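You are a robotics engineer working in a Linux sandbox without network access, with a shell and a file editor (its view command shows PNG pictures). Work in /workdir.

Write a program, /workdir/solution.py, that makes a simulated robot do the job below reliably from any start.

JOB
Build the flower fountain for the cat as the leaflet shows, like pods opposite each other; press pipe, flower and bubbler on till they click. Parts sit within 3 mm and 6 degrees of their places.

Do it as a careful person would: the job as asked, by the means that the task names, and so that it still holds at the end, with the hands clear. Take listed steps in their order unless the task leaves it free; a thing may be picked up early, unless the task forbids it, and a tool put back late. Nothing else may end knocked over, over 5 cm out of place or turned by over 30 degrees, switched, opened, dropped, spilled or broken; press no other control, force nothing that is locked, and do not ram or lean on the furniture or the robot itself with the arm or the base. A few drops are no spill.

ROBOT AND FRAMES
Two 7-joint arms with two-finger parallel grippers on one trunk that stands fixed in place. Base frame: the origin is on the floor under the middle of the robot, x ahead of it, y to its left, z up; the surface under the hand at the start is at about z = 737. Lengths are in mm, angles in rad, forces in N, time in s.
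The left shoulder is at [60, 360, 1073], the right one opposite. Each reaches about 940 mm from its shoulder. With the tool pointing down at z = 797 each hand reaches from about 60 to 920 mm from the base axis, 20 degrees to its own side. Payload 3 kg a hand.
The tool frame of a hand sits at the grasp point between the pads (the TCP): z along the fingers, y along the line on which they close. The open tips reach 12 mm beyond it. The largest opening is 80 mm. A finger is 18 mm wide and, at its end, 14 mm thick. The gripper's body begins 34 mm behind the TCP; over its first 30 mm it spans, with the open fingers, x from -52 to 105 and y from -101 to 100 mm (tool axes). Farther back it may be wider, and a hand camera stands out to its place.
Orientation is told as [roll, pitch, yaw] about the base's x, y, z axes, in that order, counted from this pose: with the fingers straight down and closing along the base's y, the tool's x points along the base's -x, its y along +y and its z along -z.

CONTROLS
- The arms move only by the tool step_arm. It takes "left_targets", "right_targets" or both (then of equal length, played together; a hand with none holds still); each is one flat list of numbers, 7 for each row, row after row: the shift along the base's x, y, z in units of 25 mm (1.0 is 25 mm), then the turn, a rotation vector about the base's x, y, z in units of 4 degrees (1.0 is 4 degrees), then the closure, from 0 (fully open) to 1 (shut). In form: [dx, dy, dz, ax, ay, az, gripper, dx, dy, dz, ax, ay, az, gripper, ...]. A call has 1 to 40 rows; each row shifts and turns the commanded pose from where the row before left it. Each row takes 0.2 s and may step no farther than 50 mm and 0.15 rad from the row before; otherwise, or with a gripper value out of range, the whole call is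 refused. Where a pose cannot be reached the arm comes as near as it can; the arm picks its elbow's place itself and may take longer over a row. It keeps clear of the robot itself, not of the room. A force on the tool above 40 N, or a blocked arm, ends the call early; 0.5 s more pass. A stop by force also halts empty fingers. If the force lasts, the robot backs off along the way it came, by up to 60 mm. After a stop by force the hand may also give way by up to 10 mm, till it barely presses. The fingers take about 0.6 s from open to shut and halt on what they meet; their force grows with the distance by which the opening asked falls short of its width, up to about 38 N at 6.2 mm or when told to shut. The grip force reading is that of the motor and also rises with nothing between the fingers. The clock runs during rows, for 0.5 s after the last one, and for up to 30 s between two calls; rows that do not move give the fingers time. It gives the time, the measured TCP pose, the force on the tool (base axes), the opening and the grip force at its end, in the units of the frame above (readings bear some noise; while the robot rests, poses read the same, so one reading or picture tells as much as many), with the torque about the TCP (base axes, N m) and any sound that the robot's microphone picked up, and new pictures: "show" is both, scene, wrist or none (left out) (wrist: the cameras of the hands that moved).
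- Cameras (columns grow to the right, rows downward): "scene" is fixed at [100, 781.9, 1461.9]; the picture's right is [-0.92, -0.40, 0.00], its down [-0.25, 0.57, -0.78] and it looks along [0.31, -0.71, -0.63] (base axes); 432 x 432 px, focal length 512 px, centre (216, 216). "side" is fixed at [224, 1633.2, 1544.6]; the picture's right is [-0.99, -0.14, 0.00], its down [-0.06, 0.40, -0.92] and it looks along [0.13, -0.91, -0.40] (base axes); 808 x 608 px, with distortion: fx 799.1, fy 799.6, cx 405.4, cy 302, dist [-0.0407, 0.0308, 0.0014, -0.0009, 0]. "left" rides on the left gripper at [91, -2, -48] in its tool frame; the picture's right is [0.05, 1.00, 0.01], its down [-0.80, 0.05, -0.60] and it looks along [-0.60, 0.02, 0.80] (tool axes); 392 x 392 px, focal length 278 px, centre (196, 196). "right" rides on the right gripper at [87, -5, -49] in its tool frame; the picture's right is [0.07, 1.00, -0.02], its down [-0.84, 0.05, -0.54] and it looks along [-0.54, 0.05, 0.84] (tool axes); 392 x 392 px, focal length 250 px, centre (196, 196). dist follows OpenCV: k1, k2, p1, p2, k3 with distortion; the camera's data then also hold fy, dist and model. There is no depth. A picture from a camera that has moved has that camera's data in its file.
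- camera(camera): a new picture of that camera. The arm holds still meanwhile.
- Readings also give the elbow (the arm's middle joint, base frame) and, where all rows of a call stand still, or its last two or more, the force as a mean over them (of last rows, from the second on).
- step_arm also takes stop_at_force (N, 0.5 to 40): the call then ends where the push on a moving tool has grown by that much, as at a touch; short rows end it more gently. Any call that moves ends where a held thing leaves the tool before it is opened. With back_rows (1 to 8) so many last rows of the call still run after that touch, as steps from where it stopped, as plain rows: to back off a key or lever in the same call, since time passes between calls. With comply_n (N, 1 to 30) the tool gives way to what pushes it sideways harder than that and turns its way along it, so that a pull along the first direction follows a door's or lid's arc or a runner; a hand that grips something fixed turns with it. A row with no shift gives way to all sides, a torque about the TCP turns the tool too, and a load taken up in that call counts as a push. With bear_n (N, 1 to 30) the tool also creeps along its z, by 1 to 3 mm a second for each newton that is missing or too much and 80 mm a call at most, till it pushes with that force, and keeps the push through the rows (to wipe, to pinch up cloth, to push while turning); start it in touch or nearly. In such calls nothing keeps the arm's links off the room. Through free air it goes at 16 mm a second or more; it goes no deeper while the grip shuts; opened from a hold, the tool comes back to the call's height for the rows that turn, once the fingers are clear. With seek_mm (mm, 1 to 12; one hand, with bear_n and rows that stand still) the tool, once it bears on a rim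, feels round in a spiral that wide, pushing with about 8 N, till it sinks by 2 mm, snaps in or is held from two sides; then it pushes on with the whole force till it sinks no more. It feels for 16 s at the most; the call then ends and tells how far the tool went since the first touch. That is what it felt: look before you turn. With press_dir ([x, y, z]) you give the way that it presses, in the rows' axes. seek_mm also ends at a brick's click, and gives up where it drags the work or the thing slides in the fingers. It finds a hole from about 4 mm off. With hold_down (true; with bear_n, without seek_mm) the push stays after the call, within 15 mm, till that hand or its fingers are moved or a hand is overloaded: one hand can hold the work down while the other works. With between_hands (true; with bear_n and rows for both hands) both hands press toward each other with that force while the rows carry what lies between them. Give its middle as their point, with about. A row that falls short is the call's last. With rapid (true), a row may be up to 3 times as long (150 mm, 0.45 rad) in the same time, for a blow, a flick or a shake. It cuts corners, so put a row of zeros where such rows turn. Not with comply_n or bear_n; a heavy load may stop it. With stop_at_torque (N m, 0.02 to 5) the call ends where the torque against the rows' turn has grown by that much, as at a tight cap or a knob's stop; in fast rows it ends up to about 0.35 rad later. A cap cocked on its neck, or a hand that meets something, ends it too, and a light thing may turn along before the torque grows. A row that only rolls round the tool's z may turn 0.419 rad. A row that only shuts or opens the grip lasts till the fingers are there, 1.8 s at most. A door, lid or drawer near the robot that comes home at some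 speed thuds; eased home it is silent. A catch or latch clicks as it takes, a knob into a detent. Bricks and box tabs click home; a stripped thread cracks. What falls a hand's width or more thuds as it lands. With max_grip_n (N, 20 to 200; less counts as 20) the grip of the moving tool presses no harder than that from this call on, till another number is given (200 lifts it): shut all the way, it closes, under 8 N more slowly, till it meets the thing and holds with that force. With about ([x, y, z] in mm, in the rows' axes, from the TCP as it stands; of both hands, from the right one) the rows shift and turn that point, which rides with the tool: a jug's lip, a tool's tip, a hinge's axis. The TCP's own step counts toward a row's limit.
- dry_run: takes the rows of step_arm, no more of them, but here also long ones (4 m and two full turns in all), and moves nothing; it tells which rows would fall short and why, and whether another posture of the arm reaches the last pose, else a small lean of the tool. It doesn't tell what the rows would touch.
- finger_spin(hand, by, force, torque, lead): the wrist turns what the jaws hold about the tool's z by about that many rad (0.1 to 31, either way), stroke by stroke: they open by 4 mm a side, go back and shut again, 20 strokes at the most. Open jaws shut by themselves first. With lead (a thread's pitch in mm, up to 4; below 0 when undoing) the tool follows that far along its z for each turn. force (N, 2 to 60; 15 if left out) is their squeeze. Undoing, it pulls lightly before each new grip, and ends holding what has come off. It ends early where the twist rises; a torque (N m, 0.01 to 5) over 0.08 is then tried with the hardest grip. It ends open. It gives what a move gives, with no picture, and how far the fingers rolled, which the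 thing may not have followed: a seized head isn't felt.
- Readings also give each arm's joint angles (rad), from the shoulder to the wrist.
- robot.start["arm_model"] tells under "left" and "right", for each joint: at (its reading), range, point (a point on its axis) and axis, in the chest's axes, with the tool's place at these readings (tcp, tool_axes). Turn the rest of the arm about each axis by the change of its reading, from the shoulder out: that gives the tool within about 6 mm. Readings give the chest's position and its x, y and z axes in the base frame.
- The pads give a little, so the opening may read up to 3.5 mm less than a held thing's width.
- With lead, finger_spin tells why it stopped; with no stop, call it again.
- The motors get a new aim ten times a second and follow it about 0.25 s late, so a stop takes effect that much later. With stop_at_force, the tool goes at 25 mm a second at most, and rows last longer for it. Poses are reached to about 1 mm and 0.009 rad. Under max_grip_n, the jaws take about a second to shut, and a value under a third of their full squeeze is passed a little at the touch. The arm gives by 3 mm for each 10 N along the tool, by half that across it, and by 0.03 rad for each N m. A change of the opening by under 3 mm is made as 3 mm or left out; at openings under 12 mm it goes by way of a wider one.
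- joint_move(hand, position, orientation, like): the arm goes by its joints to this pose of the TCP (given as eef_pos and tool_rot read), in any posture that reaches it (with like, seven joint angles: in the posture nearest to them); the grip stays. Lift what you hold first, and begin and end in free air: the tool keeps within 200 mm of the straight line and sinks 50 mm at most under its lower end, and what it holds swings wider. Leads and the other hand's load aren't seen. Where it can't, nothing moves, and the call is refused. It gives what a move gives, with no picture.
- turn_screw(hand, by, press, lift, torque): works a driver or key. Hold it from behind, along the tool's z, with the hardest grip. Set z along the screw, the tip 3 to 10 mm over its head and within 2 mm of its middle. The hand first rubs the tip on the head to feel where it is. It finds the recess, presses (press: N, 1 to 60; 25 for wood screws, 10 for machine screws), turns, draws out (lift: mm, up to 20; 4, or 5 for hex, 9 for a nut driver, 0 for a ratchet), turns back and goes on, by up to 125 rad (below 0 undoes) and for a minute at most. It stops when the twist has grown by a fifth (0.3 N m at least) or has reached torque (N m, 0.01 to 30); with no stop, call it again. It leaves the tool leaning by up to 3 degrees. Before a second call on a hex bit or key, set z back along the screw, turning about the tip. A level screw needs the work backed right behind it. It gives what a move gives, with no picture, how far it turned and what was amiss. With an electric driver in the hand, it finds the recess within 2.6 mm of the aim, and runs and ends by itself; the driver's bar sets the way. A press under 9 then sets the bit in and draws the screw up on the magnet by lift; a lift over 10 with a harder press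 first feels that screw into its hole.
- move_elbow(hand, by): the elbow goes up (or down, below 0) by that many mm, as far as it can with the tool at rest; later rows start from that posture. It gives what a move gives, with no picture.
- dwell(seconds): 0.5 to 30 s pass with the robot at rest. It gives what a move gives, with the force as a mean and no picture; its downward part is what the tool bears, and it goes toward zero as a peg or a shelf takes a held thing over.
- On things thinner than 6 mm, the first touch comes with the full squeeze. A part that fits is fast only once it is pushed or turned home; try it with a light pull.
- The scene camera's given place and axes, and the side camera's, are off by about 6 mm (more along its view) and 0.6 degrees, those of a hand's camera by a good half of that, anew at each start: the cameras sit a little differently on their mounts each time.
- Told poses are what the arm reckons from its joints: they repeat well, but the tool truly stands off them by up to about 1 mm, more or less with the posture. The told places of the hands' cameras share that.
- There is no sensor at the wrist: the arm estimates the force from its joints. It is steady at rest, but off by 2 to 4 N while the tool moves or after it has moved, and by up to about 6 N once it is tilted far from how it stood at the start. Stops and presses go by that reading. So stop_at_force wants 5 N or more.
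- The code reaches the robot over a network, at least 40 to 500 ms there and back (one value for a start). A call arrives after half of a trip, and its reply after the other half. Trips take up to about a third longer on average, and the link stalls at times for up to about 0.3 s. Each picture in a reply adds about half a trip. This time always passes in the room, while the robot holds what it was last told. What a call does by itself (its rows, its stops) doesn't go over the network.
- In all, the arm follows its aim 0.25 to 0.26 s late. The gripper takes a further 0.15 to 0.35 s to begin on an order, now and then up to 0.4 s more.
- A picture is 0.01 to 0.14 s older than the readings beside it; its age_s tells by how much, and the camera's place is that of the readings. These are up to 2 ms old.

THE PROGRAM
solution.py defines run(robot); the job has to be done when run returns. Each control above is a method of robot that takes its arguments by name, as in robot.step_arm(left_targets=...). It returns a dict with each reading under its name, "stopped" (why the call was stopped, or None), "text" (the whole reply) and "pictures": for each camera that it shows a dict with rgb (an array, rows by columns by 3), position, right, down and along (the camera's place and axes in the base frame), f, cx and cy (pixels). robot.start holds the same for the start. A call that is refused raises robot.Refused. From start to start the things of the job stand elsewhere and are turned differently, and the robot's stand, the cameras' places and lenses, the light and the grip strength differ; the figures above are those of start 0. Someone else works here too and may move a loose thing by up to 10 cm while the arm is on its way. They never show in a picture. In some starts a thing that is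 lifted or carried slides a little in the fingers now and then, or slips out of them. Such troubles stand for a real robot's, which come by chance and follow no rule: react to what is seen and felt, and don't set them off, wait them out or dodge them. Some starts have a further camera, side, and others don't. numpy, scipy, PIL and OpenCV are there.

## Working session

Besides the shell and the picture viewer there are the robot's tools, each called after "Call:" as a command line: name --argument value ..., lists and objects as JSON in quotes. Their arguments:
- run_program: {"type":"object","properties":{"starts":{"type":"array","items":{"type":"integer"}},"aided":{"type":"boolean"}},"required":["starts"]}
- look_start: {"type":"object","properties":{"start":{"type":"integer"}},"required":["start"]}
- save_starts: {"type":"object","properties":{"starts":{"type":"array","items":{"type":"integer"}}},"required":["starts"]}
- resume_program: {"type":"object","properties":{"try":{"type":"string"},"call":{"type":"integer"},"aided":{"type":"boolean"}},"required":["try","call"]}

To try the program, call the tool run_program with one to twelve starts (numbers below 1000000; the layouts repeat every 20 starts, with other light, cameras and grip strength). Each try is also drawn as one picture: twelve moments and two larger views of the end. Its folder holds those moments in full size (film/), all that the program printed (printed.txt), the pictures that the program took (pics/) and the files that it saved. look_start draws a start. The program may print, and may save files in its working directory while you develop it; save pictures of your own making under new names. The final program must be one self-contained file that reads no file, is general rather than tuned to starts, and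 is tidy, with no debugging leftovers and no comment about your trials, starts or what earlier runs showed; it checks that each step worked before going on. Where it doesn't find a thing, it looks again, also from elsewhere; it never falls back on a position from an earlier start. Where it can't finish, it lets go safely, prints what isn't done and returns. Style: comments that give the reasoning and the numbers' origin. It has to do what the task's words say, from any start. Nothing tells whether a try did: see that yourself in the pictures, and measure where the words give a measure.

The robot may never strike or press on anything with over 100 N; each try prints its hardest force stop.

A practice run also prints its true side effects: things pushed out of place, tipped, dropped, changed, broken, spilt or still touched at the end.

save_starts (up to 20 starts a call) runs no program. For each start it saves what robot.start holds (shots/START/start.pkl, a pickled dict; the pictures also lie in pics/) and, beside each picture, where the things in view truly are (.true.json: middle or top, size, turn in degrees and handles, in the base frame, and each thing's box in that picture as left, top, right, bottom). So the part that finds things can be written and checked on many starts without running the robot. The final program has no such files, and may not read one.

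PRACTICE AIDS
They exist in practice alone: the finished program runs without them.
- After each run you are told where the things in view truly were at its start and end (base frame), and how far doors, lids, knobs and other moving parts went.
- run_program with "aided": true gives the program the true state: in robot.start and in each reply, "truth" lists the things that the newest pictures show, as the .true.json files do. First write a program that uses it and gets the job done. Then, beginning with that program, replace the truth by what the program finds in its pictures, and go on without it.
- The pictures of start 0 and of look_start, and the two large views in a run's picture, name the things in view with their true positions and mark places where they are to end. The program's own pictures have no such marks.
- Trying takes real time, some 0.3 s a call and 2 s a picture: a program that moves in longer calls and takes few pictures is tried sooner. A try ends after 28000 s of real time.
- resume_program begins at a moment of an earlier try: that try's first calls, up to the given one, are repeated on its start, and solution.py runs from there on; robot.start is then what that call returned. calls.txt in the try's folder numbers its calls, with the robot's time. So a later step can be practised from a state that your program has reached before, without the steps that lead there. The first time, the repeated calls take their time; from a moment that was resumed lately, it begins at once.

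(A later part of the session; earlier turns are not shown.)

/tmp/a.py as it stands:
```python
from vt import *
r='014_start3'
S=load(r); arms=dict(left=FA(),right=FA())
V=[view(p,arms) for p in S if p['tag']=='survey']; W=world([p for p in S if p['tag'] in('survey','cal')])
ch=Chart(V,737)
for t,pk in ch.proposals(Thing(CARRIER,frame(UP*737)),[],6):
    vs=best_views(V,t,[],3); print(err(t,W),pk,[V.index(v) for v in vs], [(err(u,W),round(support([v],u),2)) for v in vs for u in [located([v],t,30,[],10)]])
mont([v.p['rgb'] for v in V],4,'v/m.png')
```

```bash
cd /workdir && sed -n 1,330p src/50_job.py
```

```text
# ---------------------------------------------------------------- planning

WIDE, NARROW = 14, 7        # how much wider than a part the fingers open to take it, and to let go


@dataclass(eq=False)
class Plan:
    cost: float
    arm: Arm
    part: Thing
    hold: np.ndarray        # the part's pose in tool axes, as the fingers come round it
    opening: float
    turn: float = None      # of the part in its seat; None if it is only to be set down elsewhere


def squared(kind, hold):
    """The hold once the pads have centred the part and turned two of its sides flat to them, and that turn."""
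    sides = np.eye(3) if kind.keyed else np.array([[1, 1, 0], [0, 0, 1]])
    swing = np.cross(hold[:3, :3] @ unit(max(sides * hold[1, :3], key=np.linalg.norm)), [0, 1, 0])
    angle = math.asin(np.linalg.norm(swing))
    part = Thing(kind, nudge([0, 0, 0, *angle * unit(swing)]) @ hold)
    return part.shifted([0, -part.middle[1], 0]).pose, angle


def slope_of(part, yaw):
    """The pitch at which a hand with that yaw is in line with the part."""
    return math.atan2(part.pose[:3, 2] @ heading(yaw), part.pose[2, 2])


def tip_reach(lean):
    """From the TCP to the farthest corner of a fingertip, which ends 12 mm beyond it and is 18 mm wide."""
    return 12 * math.cos(lean) + 9 * abs(math.sin(lean))


def grips(part, sides, higher=0.0):
    """Ways to take a part that leave its seat free for it, as (cost, stance, opening)."""
    kind = part.kind
    for side in turns(sides):
        across = part.pose[:3, :3] @ heading(side + TURN / 4)
        yaw = math.atan2(across[1], across[0]) - TURN / 4
        for lean in np.radians(kind.leans):
            point = 3 * math.sin(lean) * heading(side) + UP * (kind.tip_height + higher + tip_reach(lean))
            stance = np.array([*moved(part.pose, point), yaw, slope_of(part, yaw) + lean])
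            yield 4 * abs(lean), stance, kind.grip_width + WIDE


def makeshift_grips(part):
    """Ways to take a part that will do to move it, also where it lies askew or in a tight place."""
    kind = part.kind
    if kind in BOWLS:       # by the hub's top, over the cups
        yield from grips(part, 24, 5)
        return
    yield from grips(part, kind.grip_sides)
    point = moved(part.pose, UP * max(kind.height / 2, kind.tip_height))
    for yaw in turns(24, math.atan2(part.pose[1, 2], part.pose[0, 2]) if part.tilt > 0.1 else part.yaw):
        opening = 2 * abs((part.corners - point) @ heading(yaw + TURN / 4)).max() + NARROW
        for pitch, depth, aside in itertools.product(np.radians((-20, 0, 20, 35, 48)), (14, 7, 2), (0, -8, 8)):
            tips = max(point[2] - depth, part.corners[:, 2].min() + 2.5)
            x, y, _ = point + (aside + 3 * math.sin(pitch)) * heading(yaw)
            # Over the table the hand can pitch from -20 to 50 degrees; the rest of a tilt stays.
            stays = max(0, abs(wrapped(pitch - slope_of(part, yaw) - 15 * DEG)) - 35 * DEG)
            cost = 10 * stays + 2 * abs(pitch) + (14 - depth + abs(aside)) / 2
            yield cost, np.array([x, y, tips + tip_reach(pitch), yaw, pitch]), opening


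def plans(bench, arms, part, makeshift=False):
    """All ways to bring the part into its seat, or with makeshift only to pick it up."""
    kind, relief, known = part.kind, bench.relief(part), {}

    def cost(arm, stance, *openings):
        key = (arm.name, *openings, *np.round(tool_pose(stance) * [50, 50, 50, 1]).ravel())
        if key not in known:
            known[key] = max(arm.strain(stance), arm.strain(at_height(stance, bench.table + 190)))
            if known[key] < math.inf:
                known[key] += relief.crowding(moved(tool_pose(stance), hand_skin(*map(round, openings))))
        return known[key]

    seats = [] if makeshift else [(turn, bench.seat(turn).pose) for turn in bench.seat_turns()]
    found = []
    for grip_cost, pick, opening in makeshift_grips(part) if makeshift else grips(part, kind.grip_sides):
        hold = np.linalg.inv(tool_pose(pick)) @ part.pose
        held, askew = squared(kind, hold)
        if opening > FULL_OPENING or askew > (46 if makeshift else 10) * DEG:
            continue
        for arm in arms:
            twist = arm.polar(pick)[3]
            pick_cost = grip_cost + 10 * askew + cost(arm, pick, opening, opening - WIDE) + 0.05 * abs(twist)
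            if makeshift:
                found.append(Plan(pick_cost, arm, part, hold, opening))
            for turn, pose in seats if pick_cost < math.inf else ():
                place = stance_for(held, pose)
                place_cost = cost(arm, place, kind.grip_width + NARROW) + 0.1 * abs(arm.polar(place)[3] - twist)
                found.append(Plan(pick_cost + place_cost, arm, part, hold, opening, turn))
    return [plan for plan in found if plan.cost < math.inf]


def ways_to_set_down(bench, arm):
    """Stances that put the held part on the table, the best first, each with how the part will then be.

    A part that is let go well short of its tipping angle falls onto its foot.
    """
    held, kind, relief = arm.held, arm.held.kind, bench.relief()
    skin, axes = hand_skin(round(arm.width) + WIDE), (FINGERS_DOWN @ held.pose)[:3, :3]
    sole = kind.corners[kind.corners[:, 2] < 1.5] @ unit(np.cross(axes[1], UP))
    steady = 0.7 * math.atan2(sole.max(), kind.height / 2)
    tilts = [*np.linspace(-steady, steady, 7), kind.fallen * DEG, -kind.fallen * DEG]
    spots, ways = bench.free_spots(kind)[:60], []
    for tilt, yaw in itertools.product([0] if kind in BOWLS else tilts, turns(12)):
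        pitch = wrapped(tilt - math.atan2(axes[0, 2], axes[2, 2])) if abs(axes[1, 2]) < 0.5 else 0
        part = Thing(kind, tool_pose([0, 0, 0, yaw, pitch]) @ held.pose)
        stands = part.tilt < steady + 0.01
        for rank, spot in enumerate(spots if abs(pitch) < 75 * DEG else []):
            stance = np.array([*spot - [*part.middle[:2], part.corners[:, 2].min()], yaw, pitch])
            cost = max(arm.strain(stance), arm.strain(raised(stance, 120)))
            if cost < math.inf:
                cost += relief.crowding(moved(tool_pose(stance), skin))
                after = Thing(kind, frame(spot, part.yaw)) if stands else part.shifted(stance[:3])
                ways.append((cost + 0.1 * rank + 5 * part.tilt + 10 * (not stands), stance, after))
    return [way[1:] for way in sorted(ways, key=lambda way: way[0]) if way[0] < math.inf]


def route(bench, arm, end):
    """Stops that take the hand over all things to the end, within the arm's reach all the way."""
    start, relief, skin = arm.stance, bench.relief(), arm.skin()
    # Someone may have moved a thing unseen: a load stays above all low parts,
    # and an empty hand on a long way above the pipe too.
    if arm.held:
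        floor = bench.table + 50 + start[2] - moved(arm.pose, skin)[:, 2].min()
    else:
        floor = bench.table + (130 if math.dist(start[:2], end[:2]) > 100 else 0)
    # Far out or close in the wrist can't twist freely; it does so at an easier distance.
    for radius in (None, 560, 620, 480, 400):
        corners = [start, *(arm.at_radius(s, radius) for s in (start, end) if radius), end]
        legs = [arm.path(a, b, 12, 0.12) for a, b in zip(corners, corners[1:])]
        way = [start] + sum(legs, [])
        needs = [s[2] + relief.lift_needed(moved(tool_pose(s), skin), 15) + 12 for s in way]
        # It climbs only where it must, so that what slips doesn't fall far.
        level = max(start[2], floor, needs[0])
        stops, strains = [at_height(start, level)], []
        for before, here, need in zip(way, way[1:], needs[1:]):
            if need > level + 2:
                stops += [at_height(before, level), at_height(before, max(needs))]
                level = max(needs)
            strains.append(arm.strain(at_height(here, level)))
            if any(here is leg[-1] for leg in legs):
                stops.append(at_height(here, level))
        if max(strains[2:], default=0) < math.inf and arm.reaches(stops + [end]):
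            return stops + [end]
    return None


# ----------------------------------------------------------------- the job

class Builder:
    SURVEY_HEIGHT = 1060        # the fingertips clear the leaflet on any table
    # Two rounds of (x, y to the hand's own side, yaw to that side, pitch), each covering the table.
    SURVEYS = [[(480, 430, 0, 0.55), (480, 130, 0, 0.55), (600, 130, 0, 0.1), (600, 430, 0, 0.1)],
               [(420, 560, 0.3, 0.3), (380, 150, -0.4, 0.2), (630, 160, -0.4, 0.4), (640, 520, 0, 0.4)]]
    TRIES = 10                  # for one step

    def __init__(self, robot):
        self.link = Link(robot)
        self.arms = [Arm(self.link, name) for name in ("left", "right")]
        self.bench = Bench()
        self.calibrated = False
        self.surveys = 0
        self.tried = []         # plans for the present step

    # -- moving about

    def travel(self, arm, *ends):
        """Goes to the first of these stances that the arm can get to, and tells which that was."""
        for index, end in enumerate(ends):
            stops = route(self.bench, arm, end)
            if stops:
                arm.go(stops, 28 if arm.held else 45)
                return index
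        raise Setback(f"the {arm.name} arm finds no way")

    def withdraw(self, arm):
        """Straight up, till the hand could open wide without touching anything."""
        skin = moved(arm.pose, np.vstack([hand_skin(FULL_OPENING), arm.skin()]))
        rise = self.bench.relief().lift_needed(skin, 15) + 25
        if rise > 0:
            arm.go([raised(arm.stance, rise)], 15)

    def park(self, arm):
        """High at its own end of the table, out of the other arm's way, with the camera facing the work."""
        x, y, _ = arm.shoulder + 450 * heading(0.6 * arm.side)
        stance = np.array([x, y, self.bench.table + 270, -1.0 * arm.side, 0])
        if math.dist(stance[:3], arm.stance[:3]) > 10:
            self.travel(arm, stance)

    def make_room_for(self, arm):
        self.park(self.arms[arm is self.arms[0]])

    def clear_stance(self, stance, relief, floor):
        """The stance, raised till the open hand has room and the TCP is that far over the table."""
        rise = relief.lift_needed(moved(tool_pose(stance), hand_skin(FULL_OPENING)), 15) + 15
        return raised(stance, max(0, rise, self.bench.table + floor - stance[2]))

    # -- looking

    def look(self, arm, point, distance, like, sight=UP):
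        """A picture of the point from about that direction, with the hand turned about like that.

        From above, an error in height does not shift what is measured; and in a like
        posture the arm's own errors are the same as at the work, and cancel.
        """
        relief, options = self.bench.relief(), []
        for twist, pitch, aside in itertools.product(turns(12), {like[4], 0, 0.3, 0.55}, (0, 0.2)):
            stance = stance_to_see(point, like[3] + twist, pitch, distance, np.clip(pitch, 0.38, 0.62) + aside)
            clear = self.clear_stance(stance, relief, 70)
            askew = np.linalg.norm(unit(moved(tool_pose(clear), CAMERA) - point) - unit(sight))
            options.append((0.7 * abs(wrapped(twist)) + abs(pitch - like[4]) + 2 * askew + 4 * askew ** 2
                            + 0.4 * arm.strain(clear) + (clear[2] - stance[2]) / 30, clear))
        options.sort(key=lambda option: option[0])
        arm.opening = FULL_OPENING
        self.travel(arm, *[stance for cost, stance in options[:8] if cost < math.inf])
        return arm.view()

    def tour(self, arm, stances):
        """Pictures from those of the stances that the arm can get to."""
        for stance in stances:
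            stops = route(self.bench, arm, stance)
            if stops:
                arm.go(stops)
                yield arm.view()

    def survey(self):
        """Pictures of the whole table, from other places than the last time."""
        places = self.SURVEYS[self.surveys % len(self.SURVEYS)]
        self.surveys += 1
        rounds = {arm: [np.array([x, arm.side * y, self.SURVEY_HEIGHT, arm.side * yaw, pitch])
                        for x, y, yaw, pitch in places] for arm in self.arms}
        for arm in self.arms:
            self.withdraw(arm)
            if not self.bench.scenery:
                arm.go([at_height(arm.stance, self.SURVEY_HEIGHT)])
            arm.opening = FULL_OPENING
            self.travel(arm, rounds[arm][0])
        return [view for arm in self.arms for view in self.tour(arm, rounds[arm])]

    def calibration_stances(self, arm, bowl):
        """Twists tell the camera's place across the tool from the bowl's, and leans its place along it."""
        relief, stances = self.bench.relief(), []
        for twist, pitch, distance in ((-1.5, 0, 180), (-1.5, 0.5, 210), (0, -0.2, 240), (0, 0.5, 210),
                                       (1.5, 0.5, 210), (1.5, 0, 180), (3, 0, 180), (3, 0.6, 210)):
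            yaw = arm.bearing(bowl.foot) - arm.side * twist
            stances.append(self.clear_stance(stance_to_see(bowl.middle, yaw, pitch, distance, 0.5), relief, 130))
        return [stance for stance in stances if arm.strain(stance) < 2]

    def calibrate(self, survey):
        bench, tables = self.bench, []
        bowls = bench.fountain + bench.loose
        for bowl in bowls:
            bowl.pose[2, 3] = bench.table
        for arm in self.arms:
            self.make_room_for(arm)
            bowls.sort(key=lambda bowl: -len(self.calibration_stances(arm, bowl)))
            views = [view for view in survey if view.arm is arm]
            views += self.tour(arm, self.calibration_stances(arm, bowls[0]))
            tables.append(calibrate(arm, views, bowls))
        bench.table, self.calibrated = float(np.mean(tables)), True

    def take_stock(self):
        """Finds all things anew; if some are missing, with more pictures from elsewhere."""
        bench, views = self.bench, []
        for _ in self.SURVEYS:
            views += self.survey()
            if not self.calibrated:
                bench.find_bowls(views)
                self.calibrate(views)
            bench.find_bowls(views)
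            bench.find_small_parts(views)
            if len(bench.loose) == len(bench.steps_left):
                break
        for _ in range(4):
            if all([self.examine(part) for part in bench.loose[:] if part.kind in bench.upset]):
                return
            bench.find_small_parts(views)
        raise Setback("what looked like a part is something else")

    def look_round(self, arm, part):
        """Three close pictures of a part: aslant, from above, and aslant from the other side."""
        bearing, distance = arm.bearing(part.middle), max(180, 2.4 * part.kind.radius)
        side = math.copysign(1.5, arm.polar(arm.stance)[3])
        return [self.look(arm, part.middle, distance, [0, 0, 0, bearing + twist, 0],
                          UP - 0.4 * abs(twist) * heading(bearing + twist)) for twist in (side, 0, -side)]

    def examine(self, part):
        """Finds how a part lies that may have fallen; tells whether it is that part at all."""
        bench, others = self.bench, self.bench.things(part)
        arm = min(self.arms, key=lambda a: abs(math.dist(a.shoulder[:2], part.foot[:2]) - 500))
        self.make_room_for(arm)
        views = self.look_round(arm, part)
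        seen = tumbled(views, part, others)
        if support(views, seen, others) < 0.5 or any(
                other.kind is part.kind and math.dist(other.middle, seen.middle) < 12 for other in others):
            bench.loose.remove(part)
            bench.mirages.append(part)
            return False
        part.pose = seen.pose
        return True

    def check_hold(self, arm, view):
        """Sees whether the held part has slid in the fingers; a change must fit clearly better to count."""
        kind, others = arm.held.kind, self.bench.things()
        shape = kind
        if kind is FOAM:        # squashed by the grip
            shape = replace(kind, solids=[kind.corners * [1, (arm.width + 1) / kind.grip_width, 1]], marks=[])
        best = Thing(shape, arm.pose @ arm.held.pose)
        axes = frame(arm.stance[:3], arm.stance[3])
        slid = scanned([view], [best], np.outer(np.arange(-10, 2, 0.5), UP), others)
        turning = 0.1 if kind.symmetry else 0
        # Unmoved but for the camera's error; slid down and turned; moved in every way that the pads allow.
        fits = [fitted([view], start, spread, others, axes, reaches)
                for start, spread, reaches in ((best, (0.1, 0.1, 0.1, 0, 0, 0), (2,)),
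                                               (slid, (0.1, 0.1, 5, 0, 0, turning), (6, 4, 2.5, 1.5)),
                                               (slid, (3, 0.1, 5, 0, 0.1, turning), (9, 6, 4, 2.5, 1.5)))]
        seen = likeliest([view], fits, others, 0.15)
        if seen is not fits[0]:
            arm.held = Thing(kind, np.linalg.inv(arm.pose) @ seen.pose)

    # -- handling

    def pick_up(self, plan):
        """Tells whether the part was taken; if it is not quite where the plan has it, it is left."""
        bench, arm, part, kind = self.bench, plan.arm, plan.part, plan.part.kind
        others, planned = bench.things(part), stance_for(plan.hold, part.pose)
```

```bash
cd /workdir && sed -n 331,800p src/50_job.py
```

```text
        above = self.look(arm, part.middle, max(140, 2.3 * kind.radius, 1.8 * kind.height), planned)
        if part.tilt > 0.05:    # a search at all turns could swap its ends
            seen = fitted([above], part, (5, 5, 0, 0, 0, 0.2), others)
        else:
            seen = located([above], part, 12, others)
        if support([above], seen, others) < 0.5:
            raise Setback(f"the {kind.name} is not where it was")
        part.pose = seen.pose
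        stance = stance_for(plan.hold, part.pose)
        if math.dist(stance[:3], planned[:3]) > 4 or abs(wrapped(stance[3] - planned[3])) > 6 * DEG:
            return False

        arm.opening = plan.opening
        self.travel(arm, at_height(stance, part.corners[:, 2].max() + 26))
        near = arm.view()
        seen = fitted([above, near], part, (2, 2, 2, 0, 0, 0.05 * (kind.symmetry > 0)), others,
                      reaches=(8, 4, 2.5, 1.5))
        if support([near], seen, others) < 0.25:    # bare wood gives up to 0.2
            raise Setback(f"the {kind.name} is not where it was")
        part.pose = seen.pose
        stance = stance_for(plan.hold, part.pose)
        arm.settle(at_height(stance, arm.stance[2]))
        if arm.feel_down(stance[2]) and arm.stance[2] > stance[2] + 3:
            raise Setback(f"the fingers met something on their way to the {kind.name}")

        arm.shut(20 if kind is FOAM else 200)
        # The pads give by up to 3.5 mm and foam by 10; a makeshift grip turns the part to a flat side.
        least = 6 if plan.turn is None else kind.grip_width - (12 if kind is FOAM else 5)
        most = plan.opening - NARROW + 2 if plan.turn is None else kind.grip_width + 2
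        if not least < arm.width < most:
            arm.let_go(plan.opening)
            raise Setback(f"the grip missed the {kind.name}", upset=part)
        hold = plan.hold.copy()
        hold[:3, 3] = moved(np.linalg.inv(arm.pose), part.foot)
        arm.held, arm.held_width = Thing(kind, squared(kind, hold)[0]), arm.width
        bench.loose.remove(part)
        arm.go([raised(arm.stance, 25)], 10)
        return True

    def set_down(self, arm):
        """Puts the held part on the table, if possible where it can be taken straight to its seat."""
        bench, kind = self.bench, arm.held.kind
        self.withdraw(arm)
        ways = ways_to_set_down(bench, arm)
        handy = (way for way in ways[:300:10] if plans(bench, self.arms, way[1]))
        ways = [*itertools.islice(handy, 1), *ways[:8]]
        stance, part = ways[self.travel(arm, *[raised(stance, 50) for stance, _ in ways])]
        if not arm.feel_down(stance[2] - 20) or arm.stance[2] > stance[2] + 12:
            bench.scenery.append(arm.load)      # stands for whatever is in the way
            raise Setback(f"the table is not free for the {kind.name}")
        arm.let_go(arm.width + WIDE + 8 * (kind is FOAM))
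        bench.loose.append(part)
        self.withdraw(arm)
        if kind in bench.upset and not self.examine(part):
            raise Setback(f"the {kind.name} has rolled off", upset=part)

    def insert(self, arm, seat):
        """Feels the held part into its seat, presses it home if it clicks, and lets go."""
        bench, kind = self.bench, seat.kind

        def gap():
            return arm.load.foot[2] - seat.foot[2]

        # Above all that is built, the camera has a free view of the part and of the fountain.
        top = max(thing.corners[:, 2].max() for thing in bench.fountain)
        self.travel(arm, raised(stance_for(arm.held.pose, seat.pose), top + 16 - seat.foot[2]))
        view, bowl = arm.view(), bench.built(*BOWLS)[-1]
        self.check_hold(arm, view)
        if kind not in BOWLS:       # those fill the picture
            others = bench.things(bowl) + [arm.load]
            if support([view], fitted([view], bowl, (2, 2, 0, 0, 0, 0.02), others), others) < 0.45:
                raise Setback("the fountain is not where it was")
        home, lead = stance_for(arm.held.pose, seat.pose), kind.entry - kind.seat + 7
        arm.go([at_height(home, arm.stance[2])], 10)
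        if arm.feel_down(home[2] + lead):
            raise Setback(f"the {kind.name} met something above its seat")
        arm.settle(at_height(home, arm.stance[2]), arm.held.foot)

        # Chamfers let a part sink up to 5 mm before it catches; a smaller gap is a slide in the
        # fingers that went unseen, or the 1.5 mm of a click. Seeking then would drag the fountain.
        clicks, caught = self.link.clicks, np.clip(kind.entry - kind.seat - 5, 2.5 + 1.5 * kind.clicks, 8)
        for _ in range(3):          # what goes over the pipe may catch on its top and on its shoulder
            arm.feel_down(home[2] - 8)
            before = gap()
            for options in ({}, {"seek_mm": 3}):
                if gap() > max(caught, before - 2) and self.link.clicks == clicks:
                    arm.press(12, **options)
            if not caught < gap() < before - 2:
                break
            arm.press(2)
        if gap() > 9:
            raise Setback(f"the {kind.name} does not go in")
        for force in (20, 30, 30):  # push fits take up to about 25 N
            if kind.clicks and self.link.clicks == clicks:
                arm.press(force)
        if kind.clicks and self.link.clicks == clicks:
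            raise Setback(f"the {kind.name} does not click")
        arm.let_go(kind.grip_width + NARROW)
        bench.fountain.append(seat)
        self.withdraw(arm)

    def confirm(self, arm):
        """Looks whether the last part still sits in its seat now that it is let go."""
        bench, part = self.bench, self.bench.fountain[-1]
        try:
            views, others = self.look_round(arm, part), bench.things(part)
            bench.sight_fountain(views[1])
            seated = fitted(views, part, (1, 1, 0.5, 0, 0, 0.05 * (part.kind.symmetry > 0)), others)
            seen = likeliest(views, [seated, located(views, part, 4, others, doubt_z=8)], others, 0.07)
            if support(views, seen, others) < 0.5 or math.dist(seen.foot, part.foot) > 3:
                raise Setback(f"the {part.kind.name} does not sit right")
        except Setback as setback:
            bench.loose.append(bench.fountain.pop())
            setback.upset = part
            raise

    # -- the steps

    def choose(self, parts):
        """The best plan for one of these parts, but rather not one that has been tried."""
        def merit(plan):
            return plan.cost + sum(2 * (plan.arm is old.arm) * (
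                np.allclose(plan.hold[:3, :3], old.hold[:3, :3], atol=0.2) + 0.5) for old in self.tried)

        for makeshift in (False, True):
            found = [plan for part in parts for plan in plans(self.bench, self.arms, part, makeshift)]
            if found:
                return min(found, key=merit)
        raise Setback(f"no hand can get at the {parts[0].kind.name}")

    def try_step(self):
        """Builds the next part in, or brings it nearer to that."""
        bench, kind = self.bench, self.bench.steps_left[0]
        parts = [thing for thing in bench.loose if thing.kind is kind]
        if not parts:
            raise Setback(f"no {kind.name} is to be seen")
        nearest = min(parts, key=lambda part: math.dist(part.foot, bench.seat().foot))
        if math.dist(nearest.foot, bench.seat().foot) < 3 and nearest.tilt < 6 * DEG and not kind.clicks:
            bench.loose.remove(nearest)
            bench.fountain.append(nearest)
            return
        if math.dist(nearest.foot[:2], bench.guide.foot[:2]) < BASIN.radius:     # it is in the way there
            parts = [nearest]
        plan = self.choose(parts)
        arm = plan.arm
        self.tried.append(plan)
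        self.make_room_for(arm)
        if plan.turn is not None:
            point = bench.fountain[0].foot + UP * min(kind.entry, 110)
            like = stance_for(plan.hold, bench.seat(plan.turn).pose)
            bench.sight_fountain(self.look(arm, point, 170 if kind.entry < 110 else 140, like))
        if not self.pick_up(plan):
            self.tried.pop()
        elif plan.turn is None:
            self.set_down(arm)
        else:
            self.insert(arm, bench.seat(plan.turn))
            if not kind.clicks:
                self.confirm(arm)

    def free_hands(self):
        for arm in self.arms:
            if arm.held:
                self.set_down(arm)

    def build(self):
        bench, tries, stale = self.bench, 0, True
        while bench.steps_left and tries < self.TRIES:
            left = len(bench.steps_left)
            try:
                if stale:
                    self.free_hands()
                    self.take_stock()
                stale = False
                self.try_step()
            except Setback as setback:
                print(f"Looking again: {setback}.")
                if setback.upset:
                    bench.upset[setback.upset.kind] = setback.upset.middle
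                elif tries and bench.fountain:      # a plain look did not help
                    bench.upset.setdefault(bench.steps_left[0], bench.fountain[0].middle)
                stale = True
            tries += 1
            if len(bench.steps_left) < left:
                tries, self.tried = 0, []

    def finish(self):
        """Leaves the hands empty and clear, and tells how far the job got."""
        for arm in self.arms:
            try:
                if arm.held:        # lowered till it rests on something, it can't fall
                    arm.feel_down(self.bench.table)
                    arm.let_go(arm.width + WIDE)
                self.withdraw(arm)
                self.park(arm)
            except Setback as setback:
                print(f"The {arm.name} hand stays where it is: {setback}.")
        if self.bench.steps_left:
            print("Not built in:", ", ".join(kind.name for kind in self.bench.steps_left))
        else:
            print("The fountain is built.")


def run(robot):
    builder = Builder(robot)
    try:
        builder.build()
    finally:
        builder.finish()
```

```bash
cd /workdir && cat t_plan.py; echo ------; cat vt.py; echo ------; cat src/dev.py; echo -----; cat x_drop.py; echo -----; cat build.py; echo ----; cat ed.py; echo ----; cat t_ex.py; echo ----; cat lg.sh; ls runs | tail -30
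```

```text
import time,pickle,sys,glob
exec(''.join(open(f).read() for f in sorted(glob.glob('src/[0-9]0_*.py'))))
from tools_truth import truth
np.set_printoptions(precision=1,suppress=True,linewidth=200)
NAMES={'fountain pump':PUMP,'pump foam block':FOAM,'riser pipe':PIPE,'filter carrier':CARRIER,'charcoal pod':CHARCOAL,'resin pod':RESIN,'drinking dish':DISH,'leaf collar':COLLAR,'flower spout':FLOWER,'spout bubbler':BUBBLER,'fountain basin':BASIN,'fountain leaflet':LEAFLET}
def from_truth(t):
    k=NAMES[t['name']]; yaw=t['yaw']*DEG; p=np.array([*t['centre'][:2],t['foot_top_z'][0]])
    if k is LEAFLET: yaw+=TURN/4; p=p-93*heading(yaw)
    if k is COLLAR: p=p-2.4*heading(yaw)
    return Thing(k,frame(p,yaw))
class R: pass
Arm.reaches=lambda s,x:True
def put(arm,st):
    arm.link.readings[arm.name+'_eef_pos']=st[:3]; arm.link.readings[arm.name+'_tool_rot']=[0,st[4],st[3]]
for st in map(int,sys.argv[1:]):
    r=R(); r.start=pickle.load(open(f'shots/{st}/start.pkl','rb'))
    s=Builder(r); b=s.bench; T=[from_truth(t) for t in truth(st) if t['name'] in NAMES]
    b.fountain=[t for t in T if t.kind is BASIN]; b.scenery=[t for t in T if t.kind is LEAFLET]; b.loose=[t for t in T if t.kind not in(BASIN,LEAFLET)]; b.table=b.fountain[0].foot[2]
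    b.extent=cv2.convexHull(np.float32([t.foot[:2] for t in T]))
    out=[];t0=time.time()
    for n in range(20):
        if not b.steps_left: break
        k=b.steps_left[0]
        try: p=s.choose([t for t in b.loose if t.kind is k])
        except Setback as e: out.append('NONE '+k.name); break
        a=p.arm; pick=stance_for(p.hold,p.part.pose); put(a,raised(pick,25)); a.held=Thing(k,p.hold); b.loose.remove(p.part); a.link.readings[a.name+'_width']=p.width
        out.append(f"{k.name[:2]}:{a.name[0]}{p.cost:.0f}/{pick[4]/DEG:.0f}")
        if p.turn is None:
            W=ways_to_set_down(b,a); H=[i for i,w in enumerate(W[:150:5]) if plans(b,s.arms,Thing(k,tool_pose(w)@p.hold))]
            w=W[5*H[0]] if H else W[0]; out.append(f'RELAY{len(W)},{len(H)}{w[:2]}'); b.loose.append(Thing(k,tool_pose(w)@p.hold))
        else:
            seat=b.seat(p.turn); top=max(t.corners[:,2].max() for t in b.fountain)
            ro=route(b,a,raised(stance_for(p.hold,seat.pose),top+16-seat.foot[2])); out[-1]+='NOROUTE' if ro is None else '' if len(ro)<6 else '*'
            b.fountain.append(seat)
        a.held=None
    print(st,' '.join(out),'%.0fs'%(time.time()-t0),flush=True)
------
"""offline harness: replays stored shots of dev runs"""
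import time,sys,pickle,glob
exec(''.join(open(f).read() for f in sorted(glob.glob('src/[0-9]0_*.py'))))
from shots import load,RUNS
from mont import mont
np.set_printoptions(precision=1,suppress=True,linewidth=200)
NAMES={'fountain pump':PUMP,'pump foam block':FOAM,'riser pipe':PIPE,'filter carrier':CARRIER,'charcoal pod':CHARCOAL,'resin pod':RESIN,'drinking dish':DISH,'leaf collar':COLLAR,'flower spout':FLOWER,'spout bubbler':BUBBLER,'fountain basin':BASIN,'fountain leaflet':LEAFLET}
KINDS={k.name:k for k in NAMES.values()}
def terr(t,T):
    C=[w for w in T if w['name'] in NAMES and NAMES[w['name']].name==t.kind.name]
    if not C: return f'{t.kind.name} at {t.foot} yaw {t.yaw/DEG:.0f} tilt {t.tilt/DEG:.0f}'
    w=min(C,key=lambda w:math.dist(w['centre'],t.middle)); c=np.array(w['centre'])-2.4*heading(w['yaw']*DEG)*(t.kind is COLLAR)
    return f"{t.kind.name[:8]} err {t.middle-c} dyaw {wrapped(t.yaw-w['yaw']*DEG,TURN/(t.kind.symmetry or 9999))/DEG:.1f} tilt {t.tilt/DEG:.0f}/{w['tilt']}"
class FA: pass
def view(p):
    a=FA(); a.mount_error=p['mount']; a.width=p['w']; a.pose=p['tool']; a.name=p['hand']; a.held=p['held'] and Thing(KINDS[p['held'][0]],p['held'][1]); v=View(p,a); v.p=p; return v
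def bench(p):
    b=Bench(); T=[Thing(KINDS[k],q.copy()) for k,q in p['things']]; b.table=p['table']; b.fountain=T[:p['n']+1]; b.loose=T[p['n']+1:-1]; b.scenery=T[-1:]; return b
def draw(v,things,others=(),scale=1,crop=None):
    im=cv2.resize(v.p['rgb'],None,fx=scale,fy=scale,interpolation=cv2.INTER_CUBIC)
    for t in things:
        m=Match(v,t,[o for o in others if o is not t],1.5)
        for q,o,g in zip(v.pixels(moved(t.pose,m.points)),m.offsets,m.grades):
            cv2.circle(im,tuple(((q+.5)*scale-.5).round().astype(int)),1,(0,255,0) if g/(1+(o/1.3)**4)>.5 else (255,0,0),-1)
    if crop:
        c=(v.pixels(things[0].middle)+.5)*scale; im=cv2.getRectSubPix(im,(crop,crop),tuple(map(float,c.round())))
    return im
------

# ======================= DEV ONLY
import pickle,builtins,sys,time,traceback
np.set_printoptions(precision=1,suppress=True,linewidth=200)
LOG=[];SHOTS=[];D=dict(b=None,truth=[],all={})
def log(*a): LOG.append('%6.1f '%(D['b'].link.readings['time_s'] if D['b'] else 0)+' '.join(map(str,a)))
def print(*a): log('PRINT',*a); builtins.print('%.0f'%D['b'].link.readings['time_s'],*[str(x)[:140].replace('Looking again: ','') for x in a])
NAMES={'fountain pump':PUMP,'pump foam block':FOAM,'riser pipe':PIPE,'filter carrier':CARRIER,'charcoal pod':CHARCOAL,'resin pod':RESIN,'drinking dish':DISH,'leaf collar':COLLAR,'flower spout':FLOWER,'spout bubbler':BUBBLER,'fountain basin':BASIN,'fountain leaflet':LEAFLET}
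def terr(t,T=None):
    C=[w for w in (T or D['truth']) if w['name'] in NAMES and NAMES[w['name']].name==t.kind.name]
    if not C: return f'{t.kind.name} at {t.foot} yaw {t.yaw/DEG:.0f} tilt {t.tilt/DEG:.0f}'
    w=min(C,key=lambda w:math.dist(w['centre'],t.middle)); c=np.array(w['centre'])-2.4*heading(w['yaw']*DEG)*(t.kind is COLLAR)
    return f"{t.kind.name} err {t.middle-c} dyaw {wrapped(t.yaw-w['yaw']*DEG,TURN/(t.kind.symmetry or 9999))/DEG:.1f} tilt {t.tilt/DEG:.0f}/{w['tilt']}"
_call=Link.call
def call(self,control,**a):
    r=_call(self,control,**a)
    if control=='camera':
        D['truth']=r.get('truth',[]); arm=[x for x in D['b'].arms if x.name==a['camera']][0]; p=dict(r['pictures'][arm.name]); p['png']=cv2.imencode('.png',p.pop('rgb'))[1]
        tag=[f.name for f in traceback.extract_stack() if f.name in('survey','calibrate','examine','pick_up','insert','confirm','try_step','set_down')][-1]
        p.update(tag=tag,hand=arm.name,truth=D['truth'],tool=arm.pose,w=arm.width,t=self.readings['time_s'],n=len(D['b'].bench.fountain)-1,held=arm.held and (arm.held.kind.name,arm.held.pose),things=[(t.kind.name,t.pose.copy()) for t in D['b'].bench.things()],table=D['b'].bench.table)
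        SHOTS.append(p); log('  shot',len(SHOTS)-1,tag,arm.name,arm.stance[:3],arm.stance[3:]/DEG)
    elif control=='dry_run':
        if 'fall short' in r['text']: log('  DRY',r['text'][:200])
    else:
        ex=[l[:120] for l in r['text'].split('\n') if l and not l.startswith(('left','right','chest','time_s'))]
        opt={k:v for k,v in a.items() if 'targets' not in k and k!='press_dir'}
        if ex or opt:
            h='left' if 'left_targets' in a else 'right'; log('  ',h,opt,r[h+'_eef_pos'],'F',r[h+'_contact_force'],'w',r[h+'_width'],['touch' if 'as much as' in e else e for e in ex] or '')
    return r
Link.call=call
_support=support
def support(views,thing,others=()):
    s=_support(views,thing,others); f=sys._getframe(1).f_code.co_name
    if f=='likeliest' and sys._getframe(1).f_locals['margin']: f=sys._getframe(2).f_code.co_name
    if f in('sight_fountain','pick_up','insert','confirm','examine','check_hold'): log('    SUP',f,'%.2f'%s,terr(thing))
    return s
def wrap(cls,name,after=None,before=None):
    f=getattr(cls,name)
    def g(self,*a,**k):
        if before: before(self,*a)
        r=f(self,*a,**k)
        if after: after(self,r,*a)
        return r
    setattr(cls,name,g)
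def stock(s,r):
    T=[t for p in [p for p in SHOTS if p['tag']=='survey'][-8:] for t in p['truth']]
    log('STOCK table %.1f'%s.bench.table,[a.mount_error[:3,3] for a in s.arms])
    for t in s.bench.things()[:-1]: log('    ',terr(t,T))
wrap(Builder,'take_stock',stock)
wrap(Builder,'choose',lambda s,p,*a: log('PLAN',p.part.kind.name,p.arm.name,'cost %.1f'%p.cost,'RELAY' if p.turn is None else '',p.part.foot,stance_for(p.hold,p.part.pose)[3:]/DEG))
wrap(Builder,'insert',None,lambda s,arm,seat: log('  SEAT',seat.foot,'home z %.1f'%stance_for(arm.held.pose,seat.pose)[2]))
#EXTRA
def run(robot):
    t0=time.process_time(); b=D['b']=Builder(robot)
    try:
        try: b.build()
        finally: b.finish()
    except Exception: builtins.print(traceback.format_exc()[-900:]); log(traceback.format_exc())
    log('cpu',time.process_time()-t0)
    for p in SHOTS: p['mount']=[a.mount_error for a in b.arms if a.name==p['hand']][0]
    pickle.dump(SHOTS,open('shots.pkl','wb')); open('log.txt','w').write('\n'.join(LOG)+'\n')
-----
import random
DROP={}; _go=Arm.go; PDROP=0.45; ONLY=None
def go(self,stops,step_mm=45.0):
    b=D['b']; n=len(b.bench.fountain)
    if self.held and step_mm==28 and sys._getframe(2).f_code.co_name=='insert' and n not in DROP:
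        rng=random.Random(str(b.link.robot.start['pictures']['left']['f'])+str(n)+str(b.link.robot.start['left_eef_pos'])); DROP[n]=1
        if rng.random()<PDROP and (not ONLY or self.held.kind in ONLY):
            stances=[self.stance]
            for stop in stops: stances+=self.path(stances[-1],stop,step_mm,0.14)+[stop]
            d=np.cumsum([math.dist(a[:3],c[:3]) for a,c in zip(stances,stances[1:])]); k=int(np.searchsorted(d,rng.uniform(0.1,0.97)*min(d[-1],450)))
            rows=self.rows(stances[1:k+3][:40]); key=f'{self.name}_targets'; T=self.targets(rows[:-3])[key]
            self.opening=self.width+14; T+=self.targets(rows[-3:])[key]
            self.link.call('step_arm',**{key:T}); self.link.call('step_arm',**self.targets([[0]*6]*2)); part,self.held=self.load,None
            log('DROP',part.kind.name,part.foot-UP*b.bench.table,'fountain',b.bench.fountain[0].foot[:2])
            raise Setback(f'DROP {part.kind.name[:8]} z{part.foot[2]-b.bench.table:.0f}',upset=part)
    return _go(self,stops,step_mm)
Arm.go=go
_press=Arm.press
def press(self,force,**o):
    c=self.link.clicks
    for f in ((22,24,26,28,30) if force==30 else (force,)):
        if self.link.clicks==c: _press(self,f,**o)
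Arm.press=press
-----
"""python build.py [dev [extra.py]] -> solution.py"""
import sys,glob
s=''.join(open(f).read() for f in sorted(glob.glob('src/[0-9]0_*.py')))
if len(sys.argv)>1: s+=open('src/dev.py').read().replace('#EXTRA',open(sys.argv[2]).read() if len(sys.argv)>2 else '')
open('solution.py','w').write(s)
----
def sub(f,a,b,n=1):
    f='src/'+f; s=open(f).read(); assert s.count(a)>=1,(f,a[:60]); assert n==0 or s.count(a)==n,(s.count(a),a[:60]); open(f,'w').write(s.replace(a,b))
def between(f,a,z,b):
    f='src/'+f; s=open(f).read(); i=s.index(a); j=s.index(z,i+1); open(f,'w').write(s[:i]+b+s[j:])
P,V,A,B,J='10_parts.py','20_vision.py','30_arm.py','40_bench.py','50_job.py'
----
"""replay examine triples"""
from vt import *
I=[];done=set()
for r in [d.split('/')[1] for pre in sys.argv[1:] for d in sorted(glob.glob(f'runs/{pre}*'))]:
    S=[p for p in load(r) if p['tag']=='examine']
    for i in range(0,len(S)-2,3):
        V=[view(p) for p in S[i:i+3]]; b=bench(S[i]); T=[t for v in V for t in v.p['truth']]
        part=min(b.loose,key=lambda t:sum(abs(math.dist(v.eye,t.middle)-190) for v in V)+math.dist(V[1].eye[:2],t.middle[:2])+100*(t.kind is not b.steps_left[0]))
        C=[w for w in T if NAMES.get(w['name']) is part.kind]
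        w=min(C,key=lambda w:math.dist(w['centre'],part.middle)) if C else None
        key=(r,part.kind.name,*np.round(part.middle/15))
        if key in done or (w and w['tilt']<3 and math.dist(w['centre'],part.middle)<8): continue
        done.add(key); o=b.things(part); t0=time.time(); s=tumbled(V,part,o)
        print(r[-3:],round(S[i]['t']),'start err %.0f'%(math.dist(w['centre'],part.middle) if w else 999),'%.2f'%support(V,s,o),terr(s,T),'%.0fs'%(time.time()-t0),flush=True)
        I.append(draw(V[1],[s],o,2,240))
mont(I[:20],5,'v/m.png')
----
#!/bin/bash
# lg.sh RUN t0 t1
awk -v a=$2 -v b=$3 '$1>=a && $1<=b' runs/$1/log.txt | grep -v -E "^ *[0-9.]+      [a-z]|sight_f| shot |STOCK" | uniq | sed -E "s/ +/ /g; s/'stop_at_force': 7/feel/; s/F \[[^]]*\]//; s/the commanded pose.*//" | cut -c1-170
014_start3
014_start4
014_start5
014_start6
014_start7
014_start8
014_start9
015_start8
016_start15
016_start2
016_start5
016_start8
017_start100
017_start101
017_start103
017_start104
017_start105
017_start106
017_start107
017_start109
017_start110
017_start111
018_start112
018_start113
018_start114
018_start116
018_start117
018_start118
018_start119
018_start120
```

```bash
cd /workdir; cat a.py; df -h . | tail -1; du -sh runs
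```

```text
from vt import *
I=[]
S=[p for p in load('018_start112') if p['t']>1250 and p['tag'] in('examine','pick_up')]
for p in S:
    v=view(p); c=np.array([532,134,818.]); d=unit(v.eye-c)@heading(42*DEG)
    if v.frames(c[None])[0] and abs(d)>0.3 and math.dist(v.eye,c)<260: I.append((d,cv2.resize(cv2.getRectSubPix(p['rgb'],(130,130),tuple(map(float,v.pixels(c)))),(260,260),interpolation=cv2.INTER_CUBIC)))
I.sort(key=lambda x:x[0]); print([round(d,2) for d,_ in I]); mont([i for _,i in I[:2]+I[-2:]],4,'v/m.png')
/dev/vda        252G  3.6G   78G   5% /
2.0G	runs
```

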